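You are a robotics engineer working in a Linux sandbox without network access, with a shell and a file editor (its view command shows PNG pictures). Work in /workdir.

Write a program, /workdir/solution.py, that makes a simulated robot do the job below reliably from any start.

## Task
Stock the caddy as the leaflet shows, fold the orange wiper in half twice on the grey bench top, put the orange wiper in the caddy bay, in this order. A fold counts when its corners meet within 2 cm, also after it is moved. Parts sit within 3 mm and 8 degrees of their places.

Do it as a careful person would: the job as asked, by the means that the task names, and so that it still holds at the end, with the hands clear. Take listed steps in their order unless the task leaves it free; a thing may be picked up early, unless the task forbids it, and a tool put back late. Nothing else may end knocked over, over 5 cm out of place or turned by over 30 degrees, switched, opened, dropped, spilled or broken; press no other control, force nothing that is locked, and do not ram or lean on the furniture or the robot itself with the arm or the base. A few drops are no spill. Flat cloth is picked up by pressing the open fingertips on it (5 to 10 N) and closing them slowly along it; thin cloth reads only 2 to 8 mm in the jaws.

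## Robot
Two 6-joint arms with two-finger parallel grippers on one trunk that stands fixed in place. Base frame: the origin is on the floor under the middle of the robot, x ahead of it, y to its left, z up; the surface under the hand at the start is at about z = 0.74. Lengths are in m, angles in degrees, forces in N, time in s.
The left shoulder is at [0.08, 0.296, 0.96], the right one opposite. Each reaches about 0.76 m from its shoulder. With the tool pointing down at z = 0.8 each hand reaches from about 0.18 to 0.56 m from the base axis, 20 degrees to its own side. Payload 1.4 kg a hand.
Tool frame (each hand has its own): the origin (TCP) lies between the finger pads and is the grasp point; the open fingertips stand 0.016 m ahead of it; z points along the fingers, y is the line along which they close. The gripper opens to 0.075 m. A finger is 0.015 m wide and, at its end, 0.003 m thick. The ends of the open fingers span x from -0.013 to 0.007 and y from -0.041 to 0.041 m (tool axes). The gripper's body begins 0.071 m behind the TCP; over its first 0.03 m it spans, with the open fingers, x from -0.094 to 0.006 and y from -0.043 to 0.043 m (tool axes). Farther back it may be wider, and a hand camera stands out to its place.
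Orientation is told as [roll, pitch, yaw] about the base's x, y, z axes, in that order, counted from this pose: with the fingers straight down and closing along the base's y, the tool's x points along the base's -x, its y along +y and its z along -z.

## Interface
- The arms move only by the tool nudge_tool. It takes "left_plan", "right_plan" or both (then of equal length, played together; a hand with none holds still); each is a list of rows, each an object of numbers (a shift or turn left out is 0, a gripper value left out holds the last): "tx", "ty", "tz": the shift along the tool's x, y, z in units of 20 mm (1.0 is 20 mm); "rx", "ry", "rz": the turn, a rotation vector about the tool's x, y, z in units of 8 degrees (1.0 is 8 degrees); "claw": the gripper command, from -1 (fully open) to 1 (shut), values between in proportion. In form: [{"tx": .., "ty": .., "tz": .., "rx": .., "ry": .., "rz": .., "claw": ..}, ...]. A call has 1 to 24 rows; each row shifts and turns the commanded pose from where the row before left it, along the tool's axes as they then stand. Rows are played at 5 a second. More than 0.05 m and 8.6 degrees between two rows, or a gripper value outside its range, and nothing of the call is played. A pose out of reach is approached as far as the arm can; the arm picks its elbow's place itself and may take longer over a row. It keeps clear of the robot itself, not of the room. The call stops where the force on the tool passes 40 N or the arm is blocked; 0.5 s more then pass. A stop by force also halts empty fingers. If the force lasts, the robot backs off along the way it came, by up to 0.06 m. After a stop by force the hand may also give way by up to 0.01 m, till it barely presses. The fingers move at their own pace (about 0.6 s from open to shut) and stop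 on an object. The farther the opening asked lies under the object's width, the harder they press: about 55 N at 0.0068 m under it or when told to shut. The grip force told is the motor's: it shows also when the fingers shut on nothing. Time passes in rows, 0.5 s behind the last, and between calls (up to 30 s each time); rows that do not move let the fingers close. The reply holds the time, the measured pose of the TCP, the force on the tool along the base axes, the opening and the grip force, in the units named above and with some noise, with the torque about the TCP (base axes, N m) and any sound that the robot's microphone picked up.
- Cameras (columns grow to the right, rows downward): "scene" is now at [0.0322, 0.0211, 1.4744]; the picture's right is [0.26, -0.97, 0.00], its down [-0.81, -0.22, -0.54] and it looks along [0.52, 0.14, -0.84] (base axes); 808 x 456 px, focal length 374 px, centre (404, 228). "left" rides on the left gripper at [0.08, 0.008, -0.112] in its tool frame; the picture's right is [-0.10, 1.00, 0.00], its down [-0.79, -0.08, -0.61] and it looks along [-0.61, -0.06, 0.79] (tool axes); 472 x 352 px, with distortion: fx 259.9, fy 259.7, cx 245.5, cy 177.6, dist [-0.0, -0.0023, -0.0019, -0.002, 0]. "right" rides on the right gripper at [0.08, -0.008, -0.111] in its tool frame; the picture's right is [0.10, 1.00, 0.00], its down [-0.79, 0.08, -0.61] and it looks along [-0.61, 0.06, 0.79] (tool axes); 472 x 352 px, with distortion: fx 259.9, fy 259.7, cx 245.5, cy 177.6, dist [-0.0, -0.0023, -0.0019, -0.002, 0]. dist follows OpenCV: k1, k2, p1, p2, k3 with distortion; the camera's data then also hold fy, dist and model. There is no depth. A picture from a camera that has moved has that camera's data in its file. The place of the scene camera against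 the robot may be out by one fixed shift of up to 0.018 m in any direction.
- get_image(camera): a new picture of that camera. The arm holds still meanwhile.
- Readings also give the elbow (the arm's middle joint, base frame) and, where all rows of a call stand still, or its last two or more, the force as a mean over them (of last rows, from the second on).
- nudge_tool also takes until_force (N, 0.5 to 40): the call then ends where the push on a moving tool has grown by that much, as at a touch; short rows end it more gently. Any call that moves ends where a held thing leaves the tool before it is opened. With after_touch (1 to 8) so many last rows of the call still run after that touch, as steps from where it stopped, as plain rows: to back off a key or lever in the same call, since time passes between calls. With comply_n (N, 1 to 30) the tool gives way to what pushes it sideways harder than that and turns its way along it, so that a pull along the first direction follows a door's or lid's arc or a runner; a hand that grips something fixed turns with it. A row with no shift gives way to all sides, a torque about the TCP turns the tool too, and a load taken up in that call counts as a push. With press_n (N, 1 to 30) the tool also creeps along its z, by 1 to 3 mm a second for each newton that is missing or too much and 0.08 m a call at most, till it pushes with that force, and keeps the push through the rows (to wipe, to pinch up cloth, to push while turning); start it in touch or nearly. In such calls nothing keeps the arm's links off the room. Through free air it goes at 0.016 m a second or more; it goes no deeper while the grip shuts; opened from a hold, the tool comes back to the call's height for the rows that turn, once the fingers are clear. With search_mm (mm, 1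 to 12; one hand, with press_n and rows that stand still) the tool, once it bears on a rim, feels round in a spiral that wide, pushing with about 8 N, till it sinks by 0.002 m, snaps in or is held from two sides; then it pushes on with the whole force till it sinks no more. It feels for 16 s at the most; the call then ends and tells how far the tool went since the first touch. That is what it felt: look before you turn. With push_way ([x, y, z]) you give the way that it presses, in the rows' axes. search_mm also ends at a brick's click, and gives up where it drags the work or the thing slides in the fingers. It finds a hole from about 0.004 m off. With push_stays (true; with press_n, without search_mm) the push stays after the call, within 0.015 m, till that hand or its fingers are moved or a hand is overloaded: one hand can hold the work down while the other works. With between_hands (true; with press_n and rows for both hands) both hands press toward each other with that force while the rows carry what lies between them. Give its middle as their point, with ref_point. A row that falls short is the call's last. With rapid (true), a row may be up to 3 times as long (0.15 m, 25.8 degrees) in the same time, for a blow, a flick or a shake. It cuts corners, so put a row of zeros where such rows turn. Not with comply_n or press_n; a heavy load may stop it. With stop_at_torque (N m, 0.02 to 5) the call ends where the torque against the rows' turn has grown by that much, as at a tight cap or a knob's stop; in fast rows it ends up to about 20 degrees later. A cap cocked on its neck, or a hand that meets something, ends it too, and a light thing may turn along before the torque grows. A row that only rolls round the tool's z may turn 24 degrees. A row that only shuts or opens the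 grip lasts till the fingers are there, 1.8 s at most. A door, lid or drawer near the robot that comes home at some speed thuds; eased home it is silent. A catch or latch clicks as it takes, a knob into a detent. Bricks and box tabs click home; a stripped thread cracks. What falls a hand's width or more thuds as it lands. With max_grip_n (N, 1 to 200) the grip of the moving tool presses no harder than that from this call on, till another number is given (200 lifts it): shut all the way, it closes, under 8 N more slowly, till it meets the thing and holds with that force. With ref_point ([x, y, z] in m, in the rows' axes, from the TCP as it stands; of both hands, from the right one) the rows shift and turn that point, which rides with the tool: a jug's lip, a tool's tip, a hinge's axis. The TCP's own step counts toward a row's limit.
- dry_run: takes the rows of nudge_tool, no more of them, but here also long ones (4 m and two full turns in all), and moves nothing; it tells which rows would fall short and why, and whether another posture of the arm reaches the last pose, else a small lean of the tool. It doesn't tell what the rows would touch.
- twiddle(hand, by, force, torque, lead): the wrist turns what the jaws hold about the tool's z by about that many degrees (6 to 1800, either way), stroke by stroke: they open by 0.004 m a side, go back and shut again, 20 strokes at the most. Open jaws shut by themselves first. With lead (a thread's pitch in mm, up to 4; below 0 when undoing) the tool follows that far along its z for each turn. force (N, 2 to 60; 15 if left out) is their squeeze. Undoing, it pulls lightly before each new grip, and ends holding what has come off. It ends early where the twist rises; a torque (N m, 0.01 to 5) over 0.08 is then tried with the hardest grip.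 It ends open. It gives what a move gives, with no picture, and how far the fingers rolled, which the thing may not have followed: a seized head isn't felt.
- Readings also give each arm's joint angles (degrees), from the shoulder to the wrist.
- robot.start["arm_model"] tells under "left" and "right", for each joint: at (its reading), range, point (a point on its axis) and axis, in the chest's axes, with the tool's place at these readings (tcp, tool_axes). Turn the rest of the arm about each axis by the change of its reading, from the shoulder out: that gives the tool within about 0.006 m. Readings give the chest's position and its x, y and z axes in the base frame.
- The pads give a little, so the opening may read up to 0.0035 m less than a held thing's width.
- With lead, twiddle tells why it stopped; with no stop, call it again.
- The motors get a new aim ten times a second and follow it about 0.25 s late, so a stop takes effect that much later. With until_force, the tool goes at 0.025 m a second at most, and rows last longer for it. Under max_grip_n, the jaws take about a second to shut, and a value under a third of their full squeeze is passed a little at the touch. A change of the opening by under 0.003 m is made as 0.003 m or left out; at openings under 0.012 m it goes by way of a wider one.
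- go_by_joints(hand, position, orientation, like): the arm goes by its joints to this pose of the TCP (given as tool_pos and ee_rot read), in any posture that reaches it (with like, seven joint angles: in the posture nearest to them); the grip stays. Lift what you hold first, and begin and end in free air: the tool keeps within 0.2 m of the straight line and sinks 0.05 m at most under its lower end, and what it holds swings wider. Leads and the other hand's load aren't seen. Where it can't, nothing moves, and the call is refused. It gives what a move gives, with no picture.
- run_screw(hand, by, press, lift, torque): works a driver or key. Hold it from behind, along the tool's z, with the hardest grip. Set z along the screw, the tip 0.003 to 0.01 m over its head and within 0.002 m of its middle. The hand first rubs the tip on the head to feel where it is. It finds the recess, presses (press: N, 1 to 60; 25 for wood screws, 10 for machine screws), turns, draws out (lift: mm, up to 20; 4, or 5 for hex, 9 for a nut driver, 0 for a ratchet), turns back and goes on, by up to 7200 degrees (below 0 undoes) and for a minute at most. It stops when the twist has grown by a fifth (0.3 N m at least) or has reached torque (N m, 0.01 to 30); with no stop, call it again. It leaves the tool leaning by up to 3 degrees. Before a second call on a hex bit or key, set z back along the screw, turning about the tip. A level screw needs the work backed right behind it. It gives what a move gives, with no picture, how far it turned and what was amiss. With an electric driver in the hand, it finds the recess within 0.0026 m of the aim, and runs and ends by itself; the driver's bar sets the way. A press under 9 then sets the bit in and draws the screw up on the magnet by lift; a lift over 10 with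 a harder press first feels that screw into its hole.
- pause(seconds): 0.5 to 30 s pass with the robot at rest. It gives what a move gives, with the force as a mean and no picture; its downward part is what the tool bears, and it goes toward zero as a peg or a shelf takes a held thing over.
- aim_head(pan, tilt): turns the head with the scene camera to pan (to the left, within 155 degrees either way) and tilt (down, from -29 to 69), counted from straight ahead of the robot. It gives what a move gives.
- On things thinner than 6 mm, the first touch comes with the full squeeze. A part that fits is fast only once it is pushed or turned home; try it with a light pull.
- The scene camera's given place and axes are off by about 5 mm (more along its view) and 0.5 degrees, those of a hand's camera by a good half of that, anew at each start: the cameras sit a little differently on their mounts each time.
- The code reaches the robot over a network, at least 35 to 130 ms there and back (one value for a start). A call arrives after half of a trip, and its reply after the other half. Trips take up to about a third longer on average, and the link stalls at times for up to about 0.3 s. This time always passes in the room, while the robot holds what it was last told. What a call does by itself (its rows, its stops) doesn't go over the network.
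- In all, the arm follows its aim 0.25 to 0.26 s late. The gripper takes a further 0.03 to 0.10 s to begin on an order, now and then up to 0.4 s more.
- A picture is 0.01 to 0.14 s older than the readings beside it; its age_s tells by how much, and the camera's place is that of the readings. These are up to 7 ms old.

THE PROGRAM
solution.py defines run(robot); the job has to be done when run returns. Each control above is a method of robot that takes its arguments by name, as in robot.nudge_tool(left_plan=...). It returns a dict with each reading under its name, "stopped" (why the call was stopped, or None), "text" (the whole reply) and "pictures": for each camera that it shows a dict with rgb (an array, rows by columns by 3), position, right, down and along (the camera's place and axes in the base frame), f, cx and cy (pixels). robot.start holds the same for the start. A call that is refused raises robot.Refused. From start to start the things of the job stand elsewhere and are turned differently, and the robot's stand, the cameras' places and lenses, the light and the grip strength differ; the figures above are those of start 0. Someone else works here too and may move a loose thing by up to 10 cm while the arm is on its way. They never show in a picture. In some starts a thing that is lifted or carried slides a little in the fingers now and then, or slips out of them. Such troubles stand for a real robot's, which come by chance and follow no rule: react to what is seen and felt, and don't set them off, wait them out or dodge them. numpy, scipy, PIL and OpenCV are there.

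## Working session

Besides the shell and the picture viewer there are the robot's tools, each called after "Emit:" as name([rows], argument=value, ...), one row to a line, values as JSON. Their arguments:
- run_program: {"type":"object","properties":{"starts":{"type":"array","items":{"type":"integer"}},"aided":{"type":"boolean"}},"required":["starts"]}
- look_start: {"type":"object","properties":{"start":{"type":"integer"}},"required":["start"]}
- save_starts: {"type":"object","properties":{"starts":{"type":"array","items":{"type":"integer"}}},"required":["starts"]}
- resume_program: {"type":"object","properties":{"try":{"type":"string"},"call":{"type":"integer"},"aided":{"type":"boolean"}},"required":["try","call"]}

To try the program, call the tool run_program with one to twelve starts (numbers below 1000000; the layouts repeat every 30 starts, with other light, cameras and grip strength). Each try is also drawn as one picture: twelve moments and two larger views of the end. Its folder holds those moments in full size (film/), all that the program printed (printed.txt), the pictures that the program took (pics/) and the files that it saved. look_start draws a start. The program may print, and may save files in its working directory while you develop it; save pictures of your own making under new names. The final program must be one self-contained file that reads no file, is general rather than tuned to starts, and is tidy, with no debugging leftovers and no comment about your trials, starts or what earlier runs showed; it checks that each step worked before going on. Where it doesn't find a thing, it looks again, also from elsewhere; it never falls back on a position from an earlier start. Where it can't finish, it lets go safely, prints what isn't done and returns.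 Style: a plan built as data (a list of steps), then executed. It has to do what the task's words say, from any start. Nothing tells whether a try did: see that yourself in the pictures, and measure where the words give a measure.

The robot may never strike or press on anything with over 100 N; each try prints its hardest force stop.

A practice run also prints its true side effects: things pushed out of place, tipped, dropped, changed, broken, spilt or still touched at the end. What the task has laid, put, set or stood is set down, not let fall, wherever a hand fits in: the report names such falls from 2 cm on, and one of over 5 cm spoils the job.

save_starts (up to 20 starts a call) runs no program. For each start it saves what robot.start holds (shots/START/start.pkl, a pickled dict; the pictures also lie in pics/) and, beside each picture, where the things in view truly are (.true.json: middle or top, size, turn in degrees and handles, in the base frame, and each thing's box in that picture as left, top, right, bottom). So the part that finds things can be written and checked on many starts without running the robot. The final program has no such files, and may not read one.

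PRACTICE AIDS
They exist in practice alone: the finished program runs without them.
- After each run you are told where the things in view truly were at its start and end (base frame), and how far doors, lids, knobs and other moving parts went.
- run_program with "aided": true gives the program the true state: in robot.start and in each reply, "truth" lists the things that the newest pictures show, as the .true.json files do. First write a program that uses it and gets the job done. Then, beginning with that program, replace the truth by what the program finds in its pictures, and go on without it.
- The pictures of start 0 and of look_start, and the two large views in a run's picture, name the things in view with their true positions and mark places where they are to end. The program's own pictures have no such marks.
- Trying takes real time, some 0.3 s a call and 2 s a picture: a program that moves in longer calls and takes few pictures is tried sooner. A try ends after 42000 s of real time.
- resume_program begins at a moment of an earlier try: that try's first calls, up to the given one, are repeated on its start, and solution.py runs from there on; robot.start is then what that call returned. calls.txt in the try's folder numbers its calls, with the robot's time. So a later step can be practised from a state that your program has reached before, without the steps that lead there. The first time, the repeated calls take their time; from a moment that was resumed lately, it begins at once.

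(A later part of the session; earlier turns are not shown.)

```bash
cd /workdir/dev; ./B.sh c50t.py '1,3' 4; cat src/62_handling.py
```

```text
# ---------------------------------------------------------------- handling the wiper

PLEAT_OPENING = 0.040
SHUT = 0.0
# Openings of the jaws: empty, the least with a good hold, the most with one ply, the most with any cloth.
EMPTY, THINNEST, ONE_PLY, THICKEST = 0.0002, 0.0008, 0.0031, 0.018


@dataclass
class Pinch:
    """A grip on flat cloth: the place between the open fingertips and the way from the first to the second.

    Fingertips that stand on the cloth draw its top ply into a pleat; on the bench astride a corner they
    gather all plies. The hand moves by drift while its fingers close. facing, if given,
    tells which way round the hand has to stand. The second fingertip stands higher than the first by rise.
    """

    place: np.ndarray
    way: np.ndarray
    opening: float = PLEAT_OPENING
    drift: np.ndarray = field(default_factory=lambda: np.zeros(3))
    facing: np.ndarray = None
    cost: float = 0.0
    rise: float = 0.0
    weight: float = 7.0
    most_lean: int = 55

    def at(self, opening):
        return self.place + self.drift * max(1 - opening / self.opening, 0)

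    def moved(self, motion):
        turn = motion[:3, :3]
        return replace(self, place=carry(motion, self.place), way=turn @ self.way, drift=turn @ self.drift,
                       facing=None if self.facing is None else turn @ self.facing)


@dataclass
class Hold:
    """A pinch and the hand's heading and lean for it."""

    pinch: Pinch
    heading: float
    lean: float
    cost: float = 0.0

    @property
    def axes(self):
        return tool_axes(self.heading, self.lean)

    def pose(self, opening=FULL_OPENING):
        roll = np.cross(self.pinch.way, UP) * self.pinch.rise / np.clip(opening + 0.003, 0.016, self.pinch.opening)
        return at_tip(self.pinch.at(opening), Rotation.from_rotvec(roll).as_matrix() @ self.axes)

    def moved(self, motion):
        return replace(self, pinch=self.pinch.moved(motion), heading=self.heading + heading_of(motion[:3, 0]))


def taking(start, turn, end):
    """The level motion that takes one point to another and turns about it."""
    return pose_of(end) @ turn_about_z(turn) @ pose_of(-start)


def tips(rig, hands=SIDE):
    return {hand: tip_of(rig.arms[hand].pose) for hand in hands}


def holds_for(room, hand, pinch, motions):
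    """The ways in which a hand can take a pinch and undo it after motions, each with the arm's balls there."""
    holds = [Hold(replace(pinch, facing=level(heading)), heading, lean, pinch.cost + (lean / 25) ** 2)
             for heading in wrapped(heading_of(pinch.way) + np.array([-90, 90])) for lean in range(-20, pinch.most_lean + 1, 5)
             if pinch.facing is None or pinch.facing @ level(heading) > -1e-6]
    poses = np.array([[hold.pose(), hold.pose(0), shifted(hold.pose(), 0.04 * UP)] for hold in holds])
    poses = np.concatenate([poses] + [motion @ poses for motion in motions], 1)
    points, axes = poses[..., :3, 3], poses[..., :3, :3]
    fits = in_reach(hand, points, axes, spare=0.015, room=7).all(1)
    twists = wrapped(heading_of(axes[..., 1]) - 90 - heading_of(points - arm_root(hand)))
    balls = [arm_balls(hand, points[:, k], axes[:, k], pinch.opening * (k % 3 != 1)) for k in range(poses.shape[1])]
    costs = crowding(np.min([room.clearance(each) for each in balls], 0), 0.015) + ((twists / 70) ** 4).max(1)
    return [(replace(holds[k], cost=holds[k].cost + costs[k]), [(middles[k], radii) for middles, radii in balls])
            for k in np.flatnonzero(fits & (costs < 100))]


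def best_holds(room, pinches, idle=None, motions=()):
    """The cheapest holds, out of several pinches for each hand, that keep the arms apart; and their cost.

    idle holds the balls of an arm that stays where it is.
    """
    options = [[option for pinch in some for option in holds_for(room, hand, pinch, motions)] for hand, some in pinches.items()]
    choices = [(sum(hold.cost for hold, _ in each), *zip(*each)) for each in product(*options)]
    best, least = None, 200
    for cost, holds, balls in sorted(choices, key=lambda choice: choice[0]):
        if cost < least:
            cost += crowding(min(map(balls_apart, balls[0], repeat(idle) if idle else balls[1])) - 0.012, 0.025)
        if cost < least:
            best, least = dict(zip(pinches, holds)), cost
    return best, least


def choose_holds(room, pinches, idle=None, motions=()):
    holds, cost = best_holds(room, pinches, idle, motions)
    if holds is None:
        raise Trouble("the hands cannot take the wiper where it lies")
    dbg('chosen', round(cost, 1), [(round(h.heading), h.lean, h.pinch.place[:2]) for h in holds.values()])  #dbg
    return holds


def hover_over(rig, room, holds, height):
    travel(rig, room, {hand: shifted(hold.pose(), height * UP) for hand, hold in holds.items()},
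           jaws={hand: hold.pinch.opening for hand, hold in holds.items()})


def touch_down(rig, poses, weights):
    """Bring fingertips straight down until they press with their weights; returns how far off they are."""
    rig.settle({hand: shifted(pose, 0.009 * UP) for hand, pose in poses.items()}, within=0.002, step=0.02)
    rig.press({hand: [shifted(pose, z * UP) for z in (0.006, 0.003, 0.001, 0, 0)] for hand, pose in poses.items()},
              {hand: [-share * weights[hand] * UP for share in (0, 0, 0, 0.5, 1)] for hand in poses})
    misses = {hand: tips(rig)[hand] - tip_of(pose) for hand, pose in poses.items()}
    dbg('touch', {hand: (np.round(1e3 * misses[hand], 1), rig.arms[hand].force) for hand in poses})  #dbg
    return {hand: np.clip(miss, (-0.01, -0.01, -0.004), (0.01, 0.01, 0.03)) for hand, miss in misses.items()}


def lift_off(rig, weights, height=0.025, opening=None):
    """Take the weights off the fingertips before they rise, so that they do not skid."""
    rises, shares = (0, 0, 0.003, 0.01, height), (0.6, 0.2, 0, 0, 0)
    rig.press({hand: [shifted(rig.arms[hand].pose, rise * UP) for rise in rises] for hand in weights},
              {hand: [-share * weight * UP for share in shares] for hand, weight in weights.items()},
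              None if opening is None else dict.fromkeys(weights, [opening] * len(rises)))


def close_on(rig, holds):
    """Press the fingertips on the cloth, close them along it and lift; returns the holds as they came about."""
    weights = {hand: hold.pinch.weight for hand, hold in holds.items()}
    misses = touch_down(rig, {hand: hold.pose() for hand, hold in holds.items()}, weights)
    for until, push in ((0.014, 3.3), (SHUT, 1.6)):
        for _ in range(3):
            count = int(max(max(rig.arms[hand].opening for hand in holds) - until, 0) / 0.0036) + 1
            openings = {hand: line(rig.arms[hand].opening, until, count) for hand in holds}
            ways = {hand: [shifted(hold.pose(each), misses[hand]) if hold.pinch.drift.any() else hold.pose() for each in openings[hand]]
                    for hand, hold in holds.items()}
            forces = {hand: [push * unit(hold.pinch.drift) - weights[hand] * UP] * count for hand, hold in holds.items()}
            if not rig.press(ways, forces, openings):
                break
    [rig.look(hand) for hand in holds]; W('closed')  #dbg
    lift_off(rig, weights, opening=SHUT)
    dbg('closed', [rig.arms[hand].opening for hand in holds])  #dbg
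    if not all(THINNEST <= rig.arms[hand].opening < THICKEST for hand in holds):
        raise Trouble("the fingers did not catch the wiper")
    return {hand: hold.moved(pose_of(at_height(misses[hand], 0))) for hand, hold in holds.items()}


def lead_wiper(rig, room, tracks, ends, shares=None, step=0.025, **options):
    """Lead fingertips along equally long lists of points while the hands turn toward end axes."""
    wishes = {}
    for hand, track in tracks.items():
        start = rig.arms[hand].pose
        end = at_tip(track[-1], ends[hand])
        shares = line(0, 1, len(track)) if shares is None else shares
        wishes[hand] = [at_tip(point, turning(hand, start, end, share)) for point, share in zip(track, shares)]
    follow(rig, room, wishes, step=step, **options)
    if any(rig.arms[hand].opening < EMPTY for hand in tracks):
        raise Trouble("the wiper slipped out of the fingers")


def line(start, end, count):
    return np.linspace(start, end, count + 1)[1:]


def carry_wiper(rig, room, tops, axes, **options):
    """Lift the held cloth and bring the fingertips to their tops, turning it on the way."""
    starts = tips(rig, tops)
    first, last = (np.mean(list(each.values()), 0) for each in (starts, tops))
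    shares = line(0, 1, 10)
    late, early = np.clip(1.6 * shares - 0.6, 0, 1), np.minimum(2 * shares, 1)
    across, up = (late, early) if last[2] > first[2] + 0.05 else (shares, shares**3)
    middles = first + (last - first) * np.c_[across, across, up]
    tracks = {}
    for hand in tops:
        out, goal = starts[hand] - first, tops[hand] - last
        turns = heading_of(out) + wrapped(heading_of(goal) - heading_of(out)) * across
        spans = line(np.linalg.norm(out[:2]), np.linalg.norm(goal[:2]), len(shares))
        tracks[hand] = middles + level(turns) * spans[:, None] + shares[:, None] * goal[2] * UP
    lead_wiper(rig, room, tracks, axes, across, step=0.03, rest=3, **options)


def span_of(rig):
    return np.linalg.norm(np.subtract(*tips(rig).values()))


def park(rig, room, hands=SIDE):
    travel(rig, room, {hand: park_pose(hand) for hand in hands})


def let_go(rig, room, hands=SIDE):
    """Bring held cloth down well within the bench's edge, open the hands and take them out of the way."""
    holding = {hand: tip for hand, tip in tips(rig, hands).items() if rig.arms[hand].opening < THICKEST and tip[2] > WIPER_Z + 0.035}
    with suppress(Trouble):
        if holding:
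            inward = max(room.front + 0.15 - min(tip[0] for tip in holding.values()), 0) * level(0)
            tracks = {hand: [tip + inward / 2, *line(tip + inward, at_height(tip + inward, WIPER_Z + 0.02), 4)] for hand, tip in holding.items()}
            lead_wiper(rig, room, tracks, {hand: rig.arms[hand].pose[:3, :3] for hand in holding})
    rig.shift(dict.fromkeys(hands, 0.003 * UP), jaws=dict.fromkeys(hands, PLEAT_OPENING), rest=2)
    park(rig, room, hands)
```

Emit:
resume_program(try="120_start4", call=73, aided=true)

```text
start 4: the program ran to its end; ended at 232 s after 43 calls; force stops 0; side effects: none; picture: runs/128_start4/film.png
truly, at the start (base frame, m): oil bottle middle [0.644, 0.328, 0.784], turned 156.0 degrees; spirit bottle middle [0.38, 0.391, 0.778], turned 57.0 degrees; grease pot middle [0.551, 0.257, 0.764], turned 90.0 degrees; polish bottle middle [0.31, 0.408, 0.774], turned 50.0 degrees; swab tube middle [0.603, 0.235, 0.78], turned -153.0 degrees; brass brush middle [0.478, 0.303, 0.781], turned -66.0 degrees; go gauge middle [0.411, 0.321, 0.773], turned -60.0 degrees; loupe middle [0.293, 0.254, 0.761], turned 95.0 degrees; no-go gauge middle [0.303, 0.348, 0.773], turned -78.0 degrees; bristle brush middle [0.462, 0.245, 0.781], turned -114.0 degrees; orange wiper middle [0.481, -0.258, 0.769], its own corners [[0.482, -0.264, 0.741], [0.432, -0.335, 0.745], [0.512, -0.3, 0.741], [0.541, -0.16, 0.742]], 18% lying open; grey bench top top [0.598, -0.11, 0.74], turned -90.0 degrees; caddy bay top [0.398, 0.105, 0.744], turned -90.0 degrees; care caddy middle [0.448, 0.105, 0.752], turned -90.0 degrees
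truly, at the end (base frame, m): oil bottle middle [0.644, 0.328, 0.784], turned 156.0 degrees; spirit bottle middle [0.38, 0.391, 0.778], turned 57.0 degrees; grease pot middle [0.551, 0.257, 0.764], turned 90.0 degrees; polish bottle middle [0.31, 0.408, 0.774], turned 50.0 degrees; swab tube middle [0.603, 0.235, 0.78], turned -153.0 degrees; brass brush middle [0.478, 0.303, 0.781], turned -66.0 degrees; go gauge middle [0.411, 0.321, 0.773], turned -60.0 degrees; loupe middle [0.293, 0.254, 0.761], turned 95.0 degrees; no-go gauge middle [0.303, 0.348, 0.773], turned -78.0 degrees; bristle brush middle [0.462, 0.245, 0.781], turned -114.0 degrees; orange wiper middle [0.467, -0.12, 0.752], its own corners [[0.399, -0.157, 0.741], [0.479, -0.177, 0.742], [0.407, -0.184, 0.77], [0.424, -0.161, 0.753]], 25% lying open; grey bench top top [0.598, -0.11, 0.74], turned -90.0 degrees; caddy bay top [0.398, 0.105, 0.744], turned -90.0 degrees
```

```bash
cd /workdir/dev; ./L.sh 1 'err|closed \[0|misfit|edge off|chosen|aims|back|place'
```

```text
== 128_start4
c2 # start fold1 err [0.2678 0.2872] all 0.4021
c2 chosen 2.3918219159281184 [(-86, 20), (-86, 0)]
c2 chosen 25.394165323182442 [(-27, 40), (18, 30)]
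c12 closed [0.002, 0.0015]
c15 hanging fold1 err [0.015 0.0382] all 0.299
c18 down fold1 err [0.015 0.0326] all 0.3
c22 # fold1 fold1 err [0.0151 0.0326] all 0.3
c22 strip errors (along, out) [([0.576, -0.198], [7.0, -11.0, -8.0]), ([0.286, -0.163], [7.0, -32.0, 0.0])]
c22 misfit [0.3007 0.1492 0.3019 0.144 ] 0.0037 -0.0064 0.0013
c22 chosen 19.852502850309783 [(-57, 40), (33, -10)]
c22 RESULT fold1 True
c22 chosen 19.852502850309783 [(-57, 40), (33, -10)]
c24 edge off left [(0.004780977167340318), (0.0043687605610623235)]
c25 edge off right [(0.0002807904365925724), (0.0034165287759686165)]
c33 closed [0.004, 0.0037]
c35 hanging fold1 err [0.0425 0.0297] all 0.248
c37 # back {'left': ([ 0.29 , -0.0449, 0.742 ]), 'right': ([ 0.29 , -0.1889, 0.742 ])} {'left': ([ 0.4987, -0.0684, 0.8664]), 'right': ([ 0.5022, -0.1601, 0.8599])}
c37 wiper back [[0.4, -0.156, 0.741], [0.479, -0.177, 0.742], [0.492, -0.175, 0.869], [0.511, -0.154, 0.857]] 0.24 0.887 
c39 TROUBLE fold2 the wiper is not on the bench
c43 # fold2 fold1 err [0.028 0.0776] all 0.0825
c43 misfit [0.1558 0.1523 0.1539 0.1352] 0.0123 -0.0152 0.0198
c43 RESULT fold2 False
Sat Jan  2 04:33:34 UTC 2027
```

```bash
cd /workdir/dev; ls ../runs/128_start4; cat full.py; cat ../runs/128_start4/log.txt | cut -c1-220 | head -60
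```

```text
calls.txt
film
film.png
log.txt
moves.txt
pics
printed.txt
s000_cal.pkl
solution.py
v000_scene.pkl
v001_scene.pkl
v002_left.pkl
v003_right.pkl
v004_scene.pkl
v005_left.pkl
v006_right.pkl
v007_scene.pkl
v008_left.pkl
v009_right.pkl
v010_left.pkl
v011_right.pkl
v012_scene.pkl
v013_scene.pkl
v014_left.pkl
v015_scene.pkl
import sys,glob,pickle,numpy as np,cv2
from lib import *
# full.py cols scale RUN:n,n : whole pictures upright with true corners
cols=int(sys.argv[1]); S=float(sys.argv[2]); ims=[]
for a in sys.argv[3:]:
    R,ns=a.split(':'); fs=sorted(glob.glob(f'../runs/{R}*/v*.pkl'))
    for n in ns.split(','):
        n=max(min(int(n),len(fs)-1),-len(fs)); v=load_view(fs[int(n)]); im=v.rgb; w=v.truth.get('orange wiper'); c=v.project(np.array(w['own_corners'])) if w else []
        if v.cam=='scene':
            m=v.project(np.array(w['centre'])).astype(int); im=cv2.resize(cv2.getRectSubPix(im,(236,176),tuple(map(float,m))),(472,352),interpolation=cv2.INTER_CUBIC); c=(c-m+[118,88])*2
        else: im=im[::-1,::-1]; c=np.array([471,351])-c if w else []
        im=cv2.resize(np.ascontiguousarray(im),None,fx=S,fy=S,interpolation=cv2.INTER_CUBIC); im=np.clip(im*1.2,0,255).astype(np.uint8)[...,::-1].copy(); cv2.putText(im,fs[int(n)].split('/')[-1][:-4],(2,14),0,0.5,(0,255,0))
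        for k,p in enumerate(c): cv2.circle(im,tuple(int(x*S) for x in p),2,[(255,0,0),(0,255,0),(255,255,0),(255,0,255)][k],-1)
        ims.append(im)
while len(ims)%cols: ims.append(ims[0]*0)
cv2.imwrite('../view/v.png',np.vstack([np.hstack(ims[i:i+cols]) for i in range(0,len(ims),cols)]))
[1s c2 t144.2] # start 0.0802
[1s c2 t144.2] tips [([0.324, -0.373], 91, [0.128, 0.156], 0.005), ([0.588, -0.354], 82, [0.272, 0.12], 0.007), ([0.58, -0.066], 88, [0.272, 0.264], 0.002), ([0.29, -0.075], 89, [0.22, 0.244], 0.003)]
[1s c2 t144.2] wiper # start [[0.591, -0.344, 0.741], [0.324, -0.364, 0.748], [0.293, -0.074, 0.741], [0.58, -0.063, 0.745]] 0.9 0.766 sides [0.281 0.268 0.292 0.287]
[1s c2 t144.2] # start fold1 err [0.2678 0.2872] all 0.4021
[1s c2 t144.2] hem False [0.008 0.003 0.005 0.012] 0.94
[1s c2 t144.2] hem True [0.004 0.002 0.007 0.008] 0.94
[2s c2 t144.2] chosen 2.3918219159281184 [(-86, 20), (-86, 0)]
[2s c2 t144.2] chosen 25.394165323182442 [(-27, 40), (18, 30)]
[2s c2 t144.2] track left 9 0.6
[3s c2 t144.2] track right 9 0.0
[18s c7 t156.0] touch {'left': (array([0.2, 0.3, 0.4]), array([0.6, 0.3, 8.9])), 'right': (array([-1.9, -0.4, -0.5]), array([-0.6, -0.2,  9.2]))}
[37s c11 t162.4] wiper closed [[0.591, -0.344, 0.741], [0.33, -0.363, 0.749], [0.303, -0.07, 0.741], [0.564, -0.055, 0.742]] 0.89 0.762 sides [0.29  0.262 0.294 0.261]
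[43s c12 t164.2] closed [0.002, 0.0015]
[44s c12 t164.2] track left 11 10.3
[45s c12 t164.2] track right 11 4.3
[75s c15 t172.2] wiper hanging [[0.577, -0.221, 0.789], [0.568, -0.229, 0.798], [0.278, -0.217, 0.786], [0.287, -0.181, 0.777]] 0.19 0.928 sides [0.293 0.015 0.29  0.038]
[75s c15 t172.2] hanging fold1 err [0.015  0.0382] all 0.299
[75s c15 t172.2] track left 7 14.4
[75s c15 t172.2] track right 7 3.4
[96s c18 t176.3] wiper down [[0.576, -0.198, 0.741], [0.568, -0.207, 0.75], [0.276, -0.194, 0.741], [0.286, -0.163, 0.741]] 0.49 0.765 sides [0.292 0.015 0.292 0.033]
[96s c18 t176.3] down fold1 err [0.015  0.0326] all 0.3
[107s c20 t180.8] track left 9 0.0
[107s c20 t180.8] track right 9 0.6
[112s c22 t185.6] # fold1 0.0444
[112s c22 t185.6] tips [([0.277, -0.197], 93, [0.288, 0.144], 0.001), ([0.574, -0.211], 98, [0.14, 0.288], 0.004), ([0.58, -0.067], 94, [0.3, 0.136], 0.004), ([0.281, -0.052], 86, [0.144, 0.296], 0.004)]
[112s c22 t185.6] wiper # fold1 [[0.576, -0.198, 0.741], [0.568, -0.208, 0.749], [0.276, -0.194, 0.741], [0.286, -0.163, 0.741]] 0.5 0.757 sides [0.292 0.015 0.292 0.033]
[112s c22 t185.6] # fold1 fold1 err [0.0151 0.0326] all 0.3
[112s c22 t185.6] wiper  [[0.576, -0.198, 0.741], [0.568, -0.208, 0.749], [0.276, -0.194, 0.741], [0.286, -0.163, 0.741]] 0.5 0.757 sides [0.292 0.015 0.292 0.033]
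[112s c22 t185.6] strip errors (along, out) [([0.576, -0.198], [7.0, -11.0, -8.0]), ([0.286, -0.163], [7.0, -32.0, 0.0])]
[112s c22 t185.6] misfit [0.3007 0.1492 0.3019 0.144 ] 0.0037 -0.0064 0.0013
[112s c22 t185.6] chosen 19.852502850309783 [(-57, 40), (33, -10)]
[112s c22 t185.6] RESULT fold1 True
[112s c22 t185.6] chosen 19.852502850309783 [(-57, 40), (33, -10)]
[113s c22 t185.6] track left 9 5.0
[113s c22 t185.6] track right 9 3.7
[117s c24 t191.6] edge off left [np.float64(0.004780977167340318), np.float64(0.0043687605610623235)]
[118s c25 t191.6] edge off right [np.float64(0.0002807904365925724), np.float64(0.0034165287759686165)]
[128s c28 t196.0] touch {'left': (array([-0.6, -0.7,  0.8]), array([-1.4,  3.2,  7.6])), 'right': (array([0.2, 1.5, 1.7]), array([0.2, 0.3, 8.2]))}
[170s c32 t207.1] wiper closed [[0.567, -0.197, 0.741], [0.549, -0.211, 0.75], [0.283, -0.181, 0.76], [0.298, -0.163, 0.741]] 0.43 0.765 sides [0.271 0.025 0.268 0.03 ]
[177s c33 t208.9] closed [0.004, 0.0037]
[178s c33 t208.9] track left 11 10.9
[179s c33 t208.9] track right 11 14.8
[203s c35 t215.5] wiper hanging [[0.327, -0.19, 0.816], [0.35, -0.201, 0.85], [0.258, -0.179, 1.054], [0.277, -0.157, 1.048]] 0.09 1.079 sides [0.24  0.042 0.225 0.03 ]
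[203s c35 t215.5] hanging fold1 err [0.0425 0.0297] all 0.248
[203s c35 t215.5] track left 5 1.3
[203s c35 t215.5] track right 5 1.9
[223s c37 t219.6] # back {'left': array([ 0.29  , -0.0449,  0.742 ]), 'right': array([ 0.29  , -0.1889,  0.742 ])} {'left': array([ 0.4987, -0.0684,  0.8664]), 'right': array([ 0.5022, -0.1601,  0.8599])}
[223s c37 t219.6] wiper back [[0.4, -0.156, 0.741], [0.479, -0.177, 0.742], [0.492, -0.175, 0.869], [0.511, -0.154, 0.857]] 0.24 0.887 sides [0.161 0.082 0.128 0.031]
[224s c37 t219.6] track left 4 1.3
[224s c37 t219.6] track right 4 0.0
[237s c39 t222.6] TROUBLE fold2 the wiper is not on the bench
[238s c39 t222.6] track left 6 4.5
[238s c39 t222.6] track right 6 0.8
[254s c41 t227.2] track left 9 0.0
[254s c41 t227.2] track right 9 0.6
[264s c43 t232.1] # fold2 0.0218
[264s c43 t232.1] tips [([0.431, -0.185], 145, [0.032, 0.052], 0.003), ([0.47, -0.2], 118, [0.096, 0.032], 0.001), ([0.563, -0.181], 83, [0.14, 0.104], 0.006), ([0.526, -0.036], 95, [0.14, 0.148], 0.006), ([0.381, -0.059
[264s c43 t232.1] wiper # fold2 [[0.399, -0.157, 0.741], [0.479, -0.177, 0.742], [0.407, -0.184, 0.77], [0.424, -0.161, 0.753]] 0.25 0.783 sides [0.028 0.082 0.078 0.033]
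[264s c43 t232.1] # fold2 fold1 err [0.028  0.0776] all 0.0825
[264s c43 t232.1] misfit [0.1558 0.1523 0.1539 0.1352] 0.0123 -0.0152 0.0198
```

```bash
cd /workdir/dev; python3 full.py 4 0.85 128:2,3,4,5,6,7,10,11,12,13,14,15
```

```text
(no output)
```

View /workdir/view/v.png

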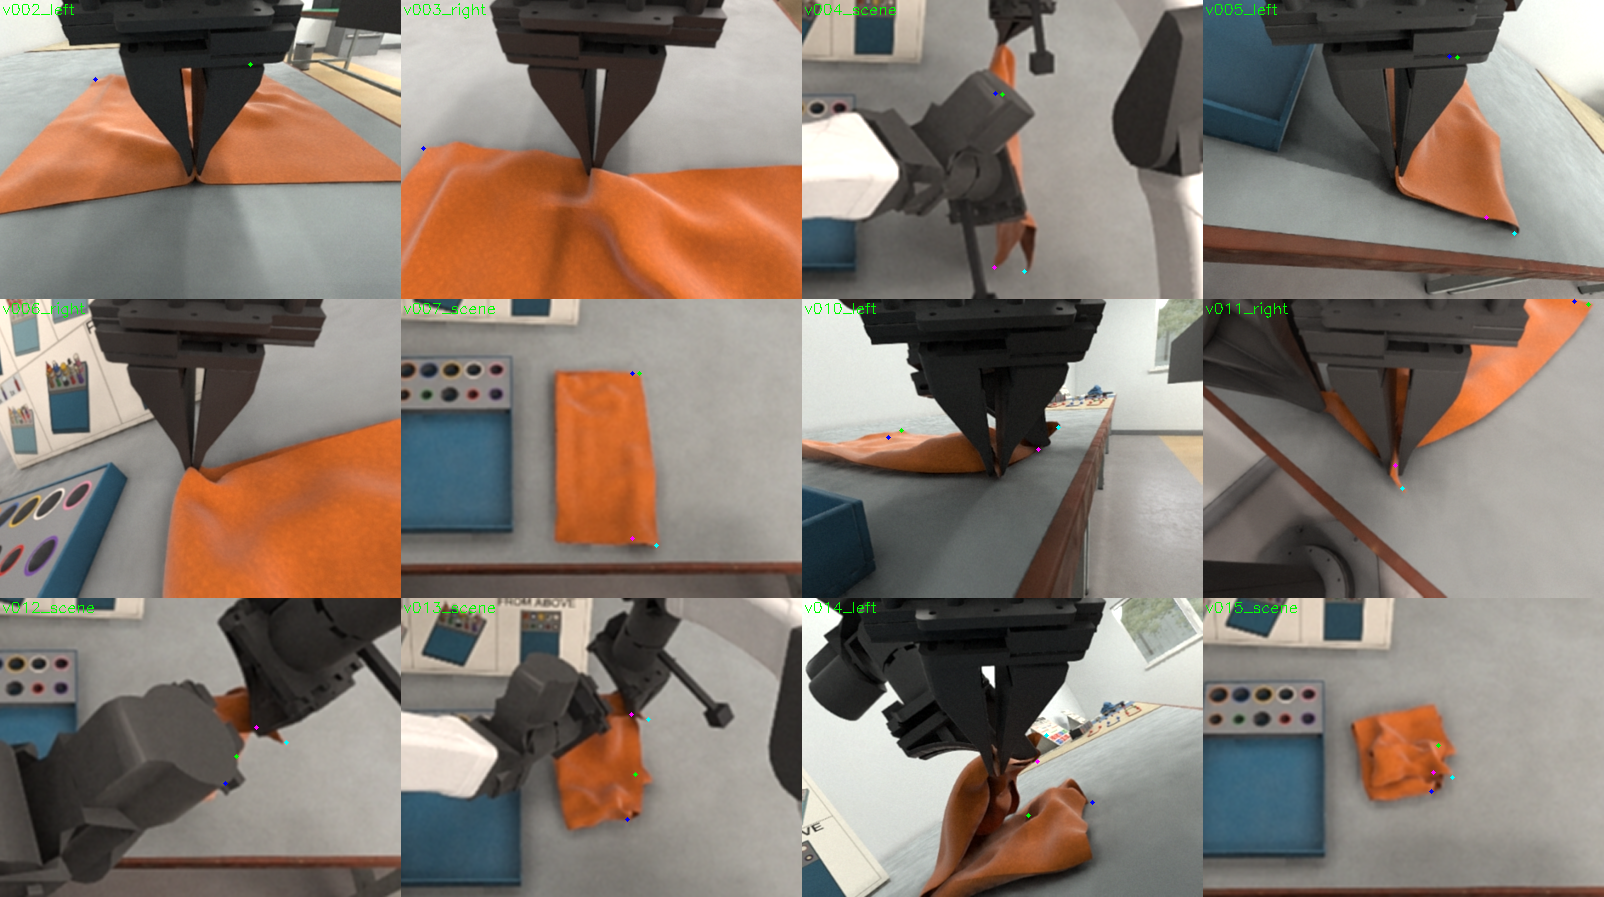

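```bash
cd /workdir/dev; ls c*.py | tr '\n' ' '; echo; grep -l -E "weight|WEIGHT" c*.py | tr '\n' ' '; echo; grep -h -o -E "weight[s]?=[^,)]*|for [a-zA-Z_,]* in [(\[][0-9., ]*[)\]]" c*.py | sort | uniq -c | sort -rn | head -30; cd ../runs; grep -H -E "# (fold2|stow) fold1 err" */log.txt | sed -E 's/\/log.txt:\[[0-9]*s//; s/t[0-9.]*\]//' | head -60
```

```text
c1.py c10.py c11.py c12.py c12lib.py c13.py c14.py c14lib.py c15.py c16.py c17.py c18.py c19.py c2.py c20.py c21.py c22.py c23.py c24.py c25.py c26.py c27.py c28.py c29.py c3.py c30.py c31.py c32.py c33.py c34.py c35.py c36.py c37.py c38.py c39.py c4.py c40.py c41.py c42.py c43.py c43lib.py c44.py c45t.py c46t.py c47t.py c48t.py c49.py c5.py c50t.py c51t.py c52.py c6.py c7.py c8.py c8lib.py c9.py chk.py crop.py cu.py cur.py cyc.py 
c26.py c33.py c38.py c43lib.py c46t.py c47t.py chk.py 
      4 weight=4.0
      4 for a in (45,135)]
      3 for s in (0.6,0.2,0,0,0)]
      2 for z in (0.004,0.001,0,0)]
      2 for f in (0,0,0.5,1)]
      1 weight=weight
      1 for z in (0.06,0.11,0.16)]
      1 for k in (0,3)]
105_start22 c262  # fold2 fold1 err [0.2169 0.0532] all 0.2395
108_start10 c49  # fold2 fold1 err [0.0293 0.0157] all 0.0373
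108_start10 c68  # stow fold1 err [0.0245 0.026 ] all 0.0397
115_start10 c38  # fold2 fold1 err [0.0124 0.0427] all 0.0745
115_start10 c56  # stow fold1 err [0.0223 0.0445] all 0.0767
116_start10 c45  # fold2 fold1 err [0.0267 0.0116] all 0.0269
116_start10 c64  # stow fold1 err [0.0318 0.0068] all 0.0347
118_start10 c28  # fold2 fold1 err [0.0066 0.0188] all 0.2951
119_start3 c189  # fold2 fold1 err [0.0137 0.0328] all 0.0395
119_start3 c206  # stow fold1 err [0.0501 0.0263] all 0.0914
120_start10 c199  # fold2 fold1 err [0.0145 0.0185] all 0.0248
120_start10 c218  # stow fold1 err [0.1825 0.1715] all 0.1932
120_start2 c306  # fold2 fold1 err [0.0095 0.0136] all 0.0385
120_start2 c324  # stow fold1 err [0.0304 0.0405] all 0.0418
120_start22 c162  # fold2 fold1 err [0.0153 0.0515] all 0.0592
120_start22 c174  # stow fold1 err [0.0305 0.0274] all 0.0313
120_start22 c193  # stow fold1 err [0.0374 0.0152] all 0.0642
120_start4 c151  # fold2 fold1 err [0.0066 0.0224] all 0.0405
120_start4 c170  # stow fold1 err [0.0055 0.0055] all 0.0075
120_start6 c278  # fold2 fold1 err [0.0425 0.0255] all 0.0443
120_start6 c297  # stow fold1 err [0.0381 0.0458] all 0.0566
124_start4 c41  # fold2 fold1 err [0.0291 0.0284] all 0.2982
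127_start4 c60  # fold2 fold1 err [0.0222 0.0323] all 0.0461
128_start4 c43  # fold2 fold1 err [0.028  0.0776] all 0.0825
```

```bash
cd /workdir/dev; sed -n '/^def fold_first/,$p' old_66i.py | head -120
```

```text
def fold_first(rig, room, outline):
    """Take the near hem, draw the cloth back until its far hem is in reach, and bring the near one over."""
    near = near_hem(outline)
    holds, reaches = take_near_hem(rig, room, near, hem_holds(room, near, most_lean=5))
    axes = {hand: hold.axes for hand, hold in holds.items()}
    far = smooth_hem(outline, 0, 0.07, 0.014)
    aside = max(far.corners["right"][1] - working_corner(room)[1] + 0.012, 0) * -far.along
    back = near.middle + (near.middle[0] - 0.255) * far.inward + aside + 0.09 * UP
    lead_wiper(rig, room, {hand: line(tip + 0.03 * UP, back - reaches[hand] * far.along, 4) for hand, tip in tips(rig).items()}, axes)
    drag = max((np.mean(list(tips(rig).values()), 0) - far.middle) @ far.inward - 0.252, 0)
    far = Hem({corner: point + drag * far.inward + aside for corner, point in far.corners.items()})
    rig.look('scene'); dbg('# back', far.corners, tips(rig)); W('back')  #dbg
    aims = {hand: far.middle - reach * far.along + SHORT * far.inward for hand, reach in reaches.items()}
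    flip(rig, room, FIRST_FLIP, aims, {**axes, "left": tool_axes(holds["left"].heading, 25)}, far, {hand: other(hand) for hand in SIDE})


def fold_second(rig, room, outline):
    """Bring the doubled cloth's left end over onto its right one, low and with its edge curled up."""
    end, goal = Hem.toward(outline, 90), Hem.toward(outline, -90)
    hold = gather_end(rig, room, end, "left", 2)
    reach = (hold.pinch.at(0) - end.corners["left"]) @ end.along
    aim = goal.corners["right"] - reach * goal.along + (GATHER_DEPTH[2] - 0.013) * goal.inward
    flip(rig, room, SECOND_FLIP, {"right": aim}, {"right": hold.axes}, goal, {"right": "right"})


def lay_folded(rig, room, outline, middle, heading, lean):
    """Lift the folded cloth by its second crease until its plies hang straight, and lay it out toward a heading."""
    crease, way = Hem.toward(outline, 90), level(heading)
    hold = gather_end(rig, room, crease, "left", 4)
    start = tips(rig)["right"]
    rising = [start + back * crease.inward + up * UP for back, up in ((0.015, 0.04), (0.05, 0.09), (0.08, 0.165))]
    lead_wiper(rig, room, {"right": rising}, {"right": hold.axes})
    upright = hold.moved(turn_about_z(wrapped(2 * (heading - heading_of(crease.inward))) / 2)).axes
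    axes = {"right": Rotation.from_rotvec(lean * np.cross(UP, way), degrees=True).as_matrix() @ upright}
    stations = [(0.14, 0.17)] + [(1.08 * up, up) for up in np.linspace(0.125, 0.03, 5)] + [(0, 0.016)]
    track = [middle + (0.072 - GATHER_DEPTH[4] - back) * way + up * UP for back, up in stations]
    lead_wiper(rig, room, {"right": line(rising[-1], track[0], 4)}, axes, rest=3)
    rig.look('scene'); FE('hanging')  #dbg
    lead_wiper(rig, room, {"right": track[1:]}, axes, step=0.02)
    pose, openings = rig.arms["right"].pose, line(0.008, 0.035, 5)
    rig.press({"right": [shifted(pose, 0.3 * each * UP) for each in openings]}, {}, {"right": openings}, rest=2)
    rig.look('right')  #dbg
    pose = rig.arms["right"].pose
    rig.move({"right": [shifted(pose, up * UP - 0.05 * pose[:3, 2]) for up in (0, 0.04)]}, step=0.012)


def straighten(rig, room, outline):
    lay_folded(rig, room, outline, working_corner(room) + [0.09, -0.14, 0], 85, 0)


def stow_wiper(rig, room, outline):
    lay_folded(rig, room, outline, at_height(carry(room.caddy, BAY_MIDDLE), BAY_Z + 0.004), heading_of(room.caddy[:3, 0]) - 85, 35)
```

```bash
cd /workdir/dev; cat src/00_head.py src/10_arm.py
```

```text
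"""Stock the press care caddy, fold the orange wiper twice and lay it in the caddy's bay.

Lengths are in metres and angles in degrees unless a name says otherwise. A pose is a
4 x 4 matrix in the base frame. The arms' readings are some degrees off, so the program
first fits their errors to pictures of the caddy's deck and then works in corrected poses.
"""

from contextlib import suppress
from dataclasses import dataclass, field, replace
from functools import cached_property, partial
from itertools import permutations, product, repeat

import cv2
import numpy as np
from scipy import ndimage
from scipy.optimize import least_squares
from scipy.spatial.distance import cdist
from scipy.spatial.transform import Rotation

BENCH_Z = 0.74
UP = np.array([0.0, 0.0, 1.0])


class Trouble(Exception):
    """A step could not be done."""


# ---------------------------------------------------------------- poses


def pose_of(point, axes=np.eye(3)):
    pose = np.eye(4)
    pose[:3, :3], pose[:3, 3] = axes, point
    return pose


def small_motion(six):
    """The pose given by a shift and a rotation vector in radians."""
    return pose_of(six[:3], Rotation.from_rotvec(six[3:6]).as_matrix())


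def turn_about_z(angle):
    return small_motion([0, 0, 0, 0, 0, np.radians(angle)])


def six_of(pose):
    return np.r_[pose[:3, 3], Rotation.from_matrix(pose[:3, :3]).as_rotvec()]


def between(start, end):
    """The end pose as seen from the start pose."""
    return np.linalg.solve(start, end)


def carry(pose, points):
    return np.asarray(points) @ pose[:3, :3].T + pose[:3, 3]


def shifted(pose, by):
    return pose_of(pose[:3, 3] + by, pose[:3, :3])


def blend(start, end, share):
    turn = Rotation.from_matrix(start[:3, :3].T @ end[:3, :3]).as_rotvec()
    axes = start[:3, :3] @ Rotation.from_rotvec(turn * share).as_matrix()
    return pose_of(start[:3, 3] + share * (end[:3, 3] - start[:3, 3]), axes)


def gap(start, end):
    """Distance and angle between two poses."""
    six = six_of(between(start, end))
    return np.linalg.norm(six[:3]), np.degrees(np.linalg.norm(six[3:]))


def unit(vector):
    vector = np.asarray(vector, float)
    return vector / np.maximum(np.linalg.norm(vector, axis=-1, keepdims=True), 1e-12)


def level(heading):
    """The level unit vector with this heading."""
    angle = np.radians(heading)
    return np.stack([np.cos(angle), np.sin(angle), 0 * angle], -1)


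def heading_of(vector):
    return np.degrees(np.arctan2(vector[..., 1], vector[..., 0]))


def wrapped(angle):
    return (angle + 180) % 360 - 180


def at_height(point, z):
    return np.array([point[0], point[1], z])


def tool_axes(heading, lean, roll=0.0):
    """Axes of a tool whose fingers lean from straight down toward a heading."""
    angles = np.stack(np.broadcast_arrays(roll, -np.asarray(lean), heading), -1)
    return Rotation.from_euler("xyz", angles, degrees=True).as_matrix() * [-1, 1, -1]


def tool_pose(point, heading, lean, roll=0.0):
    return pose_of(point, tool_axes(heading, lean, roll))


# ---------------------------------------------------------------- the arms

SIDE = {"left": 1.0, "right": -1.0}
SHOULDER_OUT, UPPER_ARM, FOREARM, WRIST, HAND, TCP_ASIDE = 0.02, 0.264, 0.2522, 0.074, 0.1666, 0.044
FOREARM_BEND = np.radians(13.76)
JOINT_RANGE = np.array([[-148, 173], [-88, 118], [2, 175], [-88, 88], [2, 178], [-118, 118]], float)
PLAY = 0.16
# For each joint: the angle that its friction makes it trail by, and its stiffness in N m per radian.
FRICTION = np.array([0.22, 0.68, 0.52, 0.25, 0.24, 0.28])
STIFFNESS = np.array([80.0, 80.0, 80.0, 11.0, 11.0, 10.0])
FULL_OPENING = 0.075
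FINGER_END = np.array([0.0, 0.0, 0.016])
CAMERA_PLACE = np.array([0.08, 0.0, -0.112])
# A finger from its tip up: z, the x of its sloping edge, its thickness.
FINGER_SHAPE = [(0.014, -0.010, 0.003), (0.005, -0.018, 0.004), (-0.005, -0.027, 0.005), (-0.015, -0.036, 0.007),
                (-0.027, -0.047, 0.012), (-0.040, -0.060, 0.017), (-0.057, -0.090, 0.023)]


def arm_root(hand):
    return np.array([0.06, 0.3 * SIDE[hand], 0.96])


def solve_arm(hand, points, axes):
    """Joint angles for tool points and axes, and the length that the arm has to spare."""
    side = SIDE[hand]
    tool_x, tool_z = axes[..., :, 0], axes[..., :, 2]
    wrist = points - TCP_ASIDE * tool_x - HAND * tool_z - arm_root(hand)
    swing = heading_of(wrist)
    out, across = level(swing), level(swing + 90)
    pitch = np.arctan2((tool_z * out).sum(-1), tool_z[..., 2] + 0 * swing) % (2 * np.pi)
    far = (wrist * out).sum(-1) - WRIST * np.sin(pitch) - SHOULDER_OUT
    high = wrist[..., 2] - WRIST * np.cos(pitch)
    span = np.hypot(far, high)
    bend = np.arccos(np.clip((span**2 - UPPER_ARM**2 - FOREARM**2) / (2 * UPPER_ARM * FOREARM), -1, 1))
    shoulder = np.arctan2(far, high) - np.arctan2(FOREARM * np.sin(bend), UPPER_ARM + FOREARM * np.cos(bend))
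    elbow = bend + FOREARM_BEND
    rest_x = np.cos(pitch)[..., None] * out - np.sin(pitch)[..., None] * UP
    twist = np.arctan2((np.cross(rest_x, tool_x) * tool_z).sum(-1), (rest_x * tool_x).sum(-1))
    sideways = np.pi / 2 + side * np.arcsin(np.clip((tool_z * across).sum(-1), -1, 1))
    angles = [-side * np.radians(swing), shoulder, elbow, pitch - shoulder - elbow, sideways, -side * twist]
    return np.degrees(np.stack(angles, -1)), UPPER_ARM + FOREARM - span


def in_reach(hand, points, axes, spare=0.012, room=4.0):
    angles, left_over = solve_arm(hand, points, axes)
    inside = (angles > JOINT_RANGE[:, 0] + room) & (angles < JOINT_RANGE[:, 1] - room)
    return inside.all(-1) & (left_over > spare)


def joints_at(hand, pose):
    return solve_arm(hand, pose[:3, 3], pose[:3, :3])[0]


def arm_points(hand, angles):
    """The shoulder, the elbow and the two wrist points at these joint angles."""
    out = level(-SIDE[hand] * angles[..., :1])
    pitches = np.cumsum(np.radians(angles[..., 1:4]), -1) - [0, FOREARM_BEND, 0]
    links = (np.sin(pitches)[..., None] * out + np.cos(pitches)[..., None] * UP) * [[UPPER_ARM], [FOREARM], [WRIST]]
    return np.cumsum(np.concatenate([arm_root(hand) + SHOULDER_OUT * out, links], -2), -2)


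def pose_at(hand, angles):
    side = SIDE[hand]
    points = arm_points(hand, angles)
    sideways, twist = np.radians(angles[4:])
    along, across = unit(points[3] - points[2]), level(90 - side * angles[0])
    tool_z = np.sin(sideways) * along - side * np.cos(sideways) * across
    rest_x = np.cross(across, along)
    tool_x = np.cos(twist) * rest_x - side * np.sin(twist) * np.cross(tool_z, rest_x)
    axes = np.stack([tool_x, np.cross(tool_z, tool_x), tool_z], 1)
    return pose_of(points[3] + HAND * tool_z + TCP_ASIDE * tool_x, axes)


def hand_balls(hand, opening):
    """Balls that fill the hand, in the tool's frame: rows of x, y, z and radius."""
    balls = []
    for z, far_x, thick in FINGER_SHAPE:
        for x in np.linspace(0.007 - thick / 2, far_x + thick / 2, 2 + int((0.007 - far_x) / 0.014)):
            balls += [(x, side * (opening + thick) / 2, z, thick / 2) for side in (-1, 1)]
    balls += [(x, y, -0.076, 0.014) for x in (-0.082, -0.044, -0.006) for y in (-0.034, -0.011, 0.011, 0.034)]
    balls += [(-TCP_ASIDE, 0, z, 0.032) for z in (-0.11, -0.14, -0.17)]
    balls += [(x, 0.004 * SIDE[hand], -0.118, 0.008) for x in (0.005, 0.025, 0.045, 0.06)]
    return np.array(balls + [(0.084, 0.008 * SIDE[hand], -0.117, 0.019)])


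def lowest_of(pose):
    """The height of the open hand's lowest point."""
    balls = hand_balls("left", FULL_OPENING)
    return (carry(pose, balls[:, :3])[:, 2] - balls[:, 3]).min()


def reading_error(hand, read, errors, slack=0.0):
    """The motion that takes a pose as read to the real one.

    errors holds six joint offsets and the small motion by which the arm's root is off; slack is
    where the first joint stands in its play. The other joints sag under the arm's weight.
    """
    angles = joints_at(hand, read)
    points = arm_points(hand, angles)
    out = (points - points[0]) @ level(-SIDE[hand] * angles[0])
    sag = [slack, 0.45 * out[1:].sum(), 0, 3.8 * (out[3] - out[2]), -0.2 * np.tanh((angles[4] - 90) / 15), 0]
    root = pose_of(arm_root(hand))
    real = root @ small_motion(errors[6:]) @ between(root, pose_at(hand, angles + errors[:6] + sag))
    return real @ np.linalg.inv(pose_at(hand, angles))


def give_under(hand, angles, force):
    """By how much the joints give way when the fingertips press with a force."""
    tips = [carry(pose_at(hand, angles + turn), FINGER_END) for turn in np.r_[np.zeros((1, 6)), 0.01 * np.eye(6)]]
    return np.degrees((tips[1:] - tips[0]) @ force / np.radians(0.01) / STIFFNESS)


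@dataclass
class Arm:
    """What is known of one arm: its readings, its fitted errors and how it is commanded.

    The command lies beyond the aimed joint angles by lag, which overcomes the joints' friction.
    """

    hand: str
    errors: np.ndarray = field(default_factory=lambda: np.zeros(12))
    camera_error: np.ndarray = field(default_factory=lambda: np.eye(4))
    lag: np.ndarray = field(default_factory=lambda: np.zeros(6))
    aim: np.ndarray = None
    command: np.ndarray = None
    read: np.ndarray = None
    angles: np.ndarray = None
    force: np.ndarray = None
    opening: float = FULL_OPENING
    slack: float = 0.0

    def take(self, reply, way=()):
        """Take over the readings after the arm has come along a way of joint angles."""
        roll, pitch, yaw = reply[f"{self.hand}_ee_rot"]
        self.read = tool_pose(reply[f"{self.hand}_tool_pos"], yaw, -pitch, roll)
        angles = joints_at(self.hand, self.read)
        if self.angles is not None:
            between_ends = [each[0] for each in way if abs(each[0] - angles[0]) > 0.5]
            for change in np.diff([self.angles[0], *between_ends, angles[0]]):
                self.slack = np.clip(self.slack - change, -PLAY, PLAY)
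        self.angles = angles
        self.force = np.array(reply.get(f"{self.hand}_mean force", reply[f"{self.hand}_contact_force"]))
        self.opening = reply[f"{self.hand}_opening"]

    def rebase(self, lag):
        """Reckon the command anew from the readings."""
        self.aim, self.lag = self.angles, lag
        self.command = pose_at(self.hand, self.angles + lag)

    def steps(self, poses, forces):
        """For each pose as read: the aim, the lag and the command that presses with a force."""
        aim, lag = self.aim, self.lag
        for pose, force in zip(poses, forces):
            before, aim = aim, joints_at(self.hand, pose)
            lag = np.clip(lag + 10 * (aim - before), np.minimum(lag, -FRICTION), np.maximum(lag, FRICTION))
            give = 0 if force is None else give_under(self.hand, aim, force)
            yield aim, lag, pose_at(self.hand, aim + lag + give)

    def error_at(self, read):
        return reading_error(self.hand, read, self.errors, self.slack)

    def as_read(self, real):
        read = real
        for _ in range(3):
            read = np.linalg.solve(self.error_at(read), real)
        return read

    @property
    def pose(self):
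        return self.error_at(self.read) @ self.read

    @property
    def point(self):
        return self.pose[:3, 3]

    @property
    def balls(self):
        return balls_at(self.hand, self.pose, self.opening)


def claw_for(opening):
    return float(np.clip(1 - 2 * opening / FULL_OPENING, -1, 1))


def row_between(start, end):
    six = six_of(between(start, end))
    values = np.r_[six[:3] / 0.02, np.degrees(six[3:]) / 8]
    return dict(zip(("tx", "ty", "tz", "rx", "ry", "rz"), values.tolist()))


def spread(starts, goals, step, turn):
    """Equally many evenly spaced poses for several hands, from their starts to their goals."""
    gaps = np.array([gap(start, goal) for start, goal in zip(starts, goals)])
    count = max(1, int(np.ceil((gaps / [step, turn]).max() - 1e-6)))
    return [[blend(start, goal, (k + 1) / count) for k in range(count)] for start, goal in zip(starts, goals)]


class Rig:
    """The robot, moved and read in corrected poses."""

    def __init__(self, robot):
        self.robot = robot
        self.arms = {hand: Arm(hand) for hand in SIDE}
        self.scene_error = np.eye(4)
        self.take(robot.start)
        for arm in self.arms.values():
            arm.rebase(arm.lag)

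    def take(self, reply, ways=None):
        for hand, arm in self.arms.items():
            arm.take(reply, (ways or {}).get(hand, ()))
        return reply

    def play(self, ways, openings=None, forces=None, rest=0, **options):
        """Take hands through equally many poses as read; tells why it stopped, if it did.

        openings and forces hold, for some of the hands, one value for each pose.
        """
        openings, forces = openings or {}, forces or {}
        steps = {hand: list(self.arms[hand].steps(way, forces.get(hand, [None] * len(way)))) for hand, way in ways.items()}
        plans, lasts = {hand: [] for hand in ways}, [self.arms[hand].command for hand in ways]
        for index, commands in enumerate(zip(*([command for _, _, command in each] for each in steps.values()))):
            for hand, last, poses in zip(ways, lasts, spread(lasts, commands, 0.049, 8.5)):
                jaws = {"claw": claw_for(openings[hand][index])} if hand in openings else {}
                plans[hand] += [{**row_between(*pair), **jaws} for pair in zip([last] + poses, poses)]
            lasts = commands
        before = {hand: self.arms[hand].angles for hand in ways}
        total = len(next(iter(plans.values()))) + rest
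        for part in np.array_split(np.arange(total), -(-total // 24)):
            rows = {f"{hand}_plan": [(plan + [{}] * rest)[k] for k in part] for hand, plan in plans.items()}
            reply = self.robot.nudge_tool(**rows, **options)
            stopped = reply["stopped"] or ("out of reach" if "out of reach" in reply["text"] else None)
            if stopped:
                break
        self.take(reply, {hand: [aim for aim, _, _ in each] for hand, each in steps.items() if not stopped})
        for hand, each in steps.items():
            arm = self.arms[hand]
            arm.aim, arm.lag, arm.command = each[-1]
            dbg_move(self, hand, reply, options)  #dbg
            if stopped:
                arm.rebase(np.zeros(6))
            elif hand not in forces:
                moved = (np.abs(arm.angles - before[hand]) > 0.1) & (np.abs(arm.lag) >= FRICTION)
                lag = np.clip(joints_at(hand, arm.command) - arm.angles, -1.6 * FRICTION, 1.6 * FRICTION)
                arm.rebase(lag + 0.25 * moved * (np.sign(arm.lag) * FRICTION - lag))
        return stopped

    def glide(self, ways, step=0.038, jaws=None, **options):
        """Take hands through equally many poses as read, in steps of a length; jaws tells their openings."""
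        fine = {hand: [pose_at(hand, self.arms[hand].aim)] for hand in ways}
        for goals in zip(*ways.values()):
            for hand, poses in zip(ways, spread([each[-1] for each in fine.values()], goals, step, min(7.0, 400 * step))):
                fine[hand] += poses
        openings = {hand: [opening] * len(fine[hand]) for hand, opening in (jaws or {}).items()}
        return self.play({hand: poses[1:] for hand, poses in fine.items()}, openings, **options)

    def move(self, ways, **options):
        return self.glide({hand: [self.arms[hand].as_read(pose) for pose in way] for hand, way in ways.items()},
                          **options)

    def shift(self, shifts, **options):
        return self.move({hand: [shifted(self.arms[hand].pose, by)] for hand, by in shifts.items()}, **options)

    def settle(self, poses, within=0.001, tries=3, **options):
        """Move hands to poses, and again where they have come to rest beside them."""
        for _ in range(tries):
            off = {hand: [pose] for hand, pose in poses.items()
                   if (np.array(gap(self.arms[hand].pose, pose)) > (within, 0.7)).any()}
            if off:
                halves = {hand: [blend(self.arms[hand].pose, way[0], 0.6)] + way for hand, way in off.items()}
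                self.move(halves, **options)

    def press(self, ways, forces, openings=None, **options):
        """Take hands through poses in touch with something, one row each, while they press with forces."""
        return self.play({hand: [self.arms[hand].as_read(pose) for pose in way] for hand, way in ways.items()},
                         openings, forces, **options)

    def swing(self, goals, **options):
        """Take hands to poses by turning their joints evenly, never sinking below both ends."""
        ways = {}
        for hand, goal in goals.items():
            arm = self.arms[hand]
            last = arm.as_read(goal)
            way = [pose_at(hand, arm.aim + share * (joints_at(hand, last) - arm.aim)) for share in (0.25, 0.5, 0.75)]
            floor = min(lowest_of(arm.read), lowest_of(last))
            ways[hand] = [shifted(pose, UP * max(0, floor - lowest_of(pose))) for pose in way] + [last]
        return self.glide(ways, **options)

    def look(self, camera):
        view = View(self.robot.get_image(camera=camera)["pictures"][camera])
        if camera == "scene":
            view.pose = view.given @ self.scene_error
        else:
            arm = self.arms[camera]
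            view.read, view.slack, view.tool, view.opening = arm.read, arm.slack, arm.pose, arm.opening
            view.pose = arm.error_at(arm.read) @ view.given @ arm.camera_error
        view.arms_in_view = [arm.balls for hand, arm in self.arms.items() if hand != camera]
        dbg_view(self, camera, view)  #dbg
        return view

    def look_round(self):
        return [self.look(camera) for camera in ("scene", *SIDE)]
```

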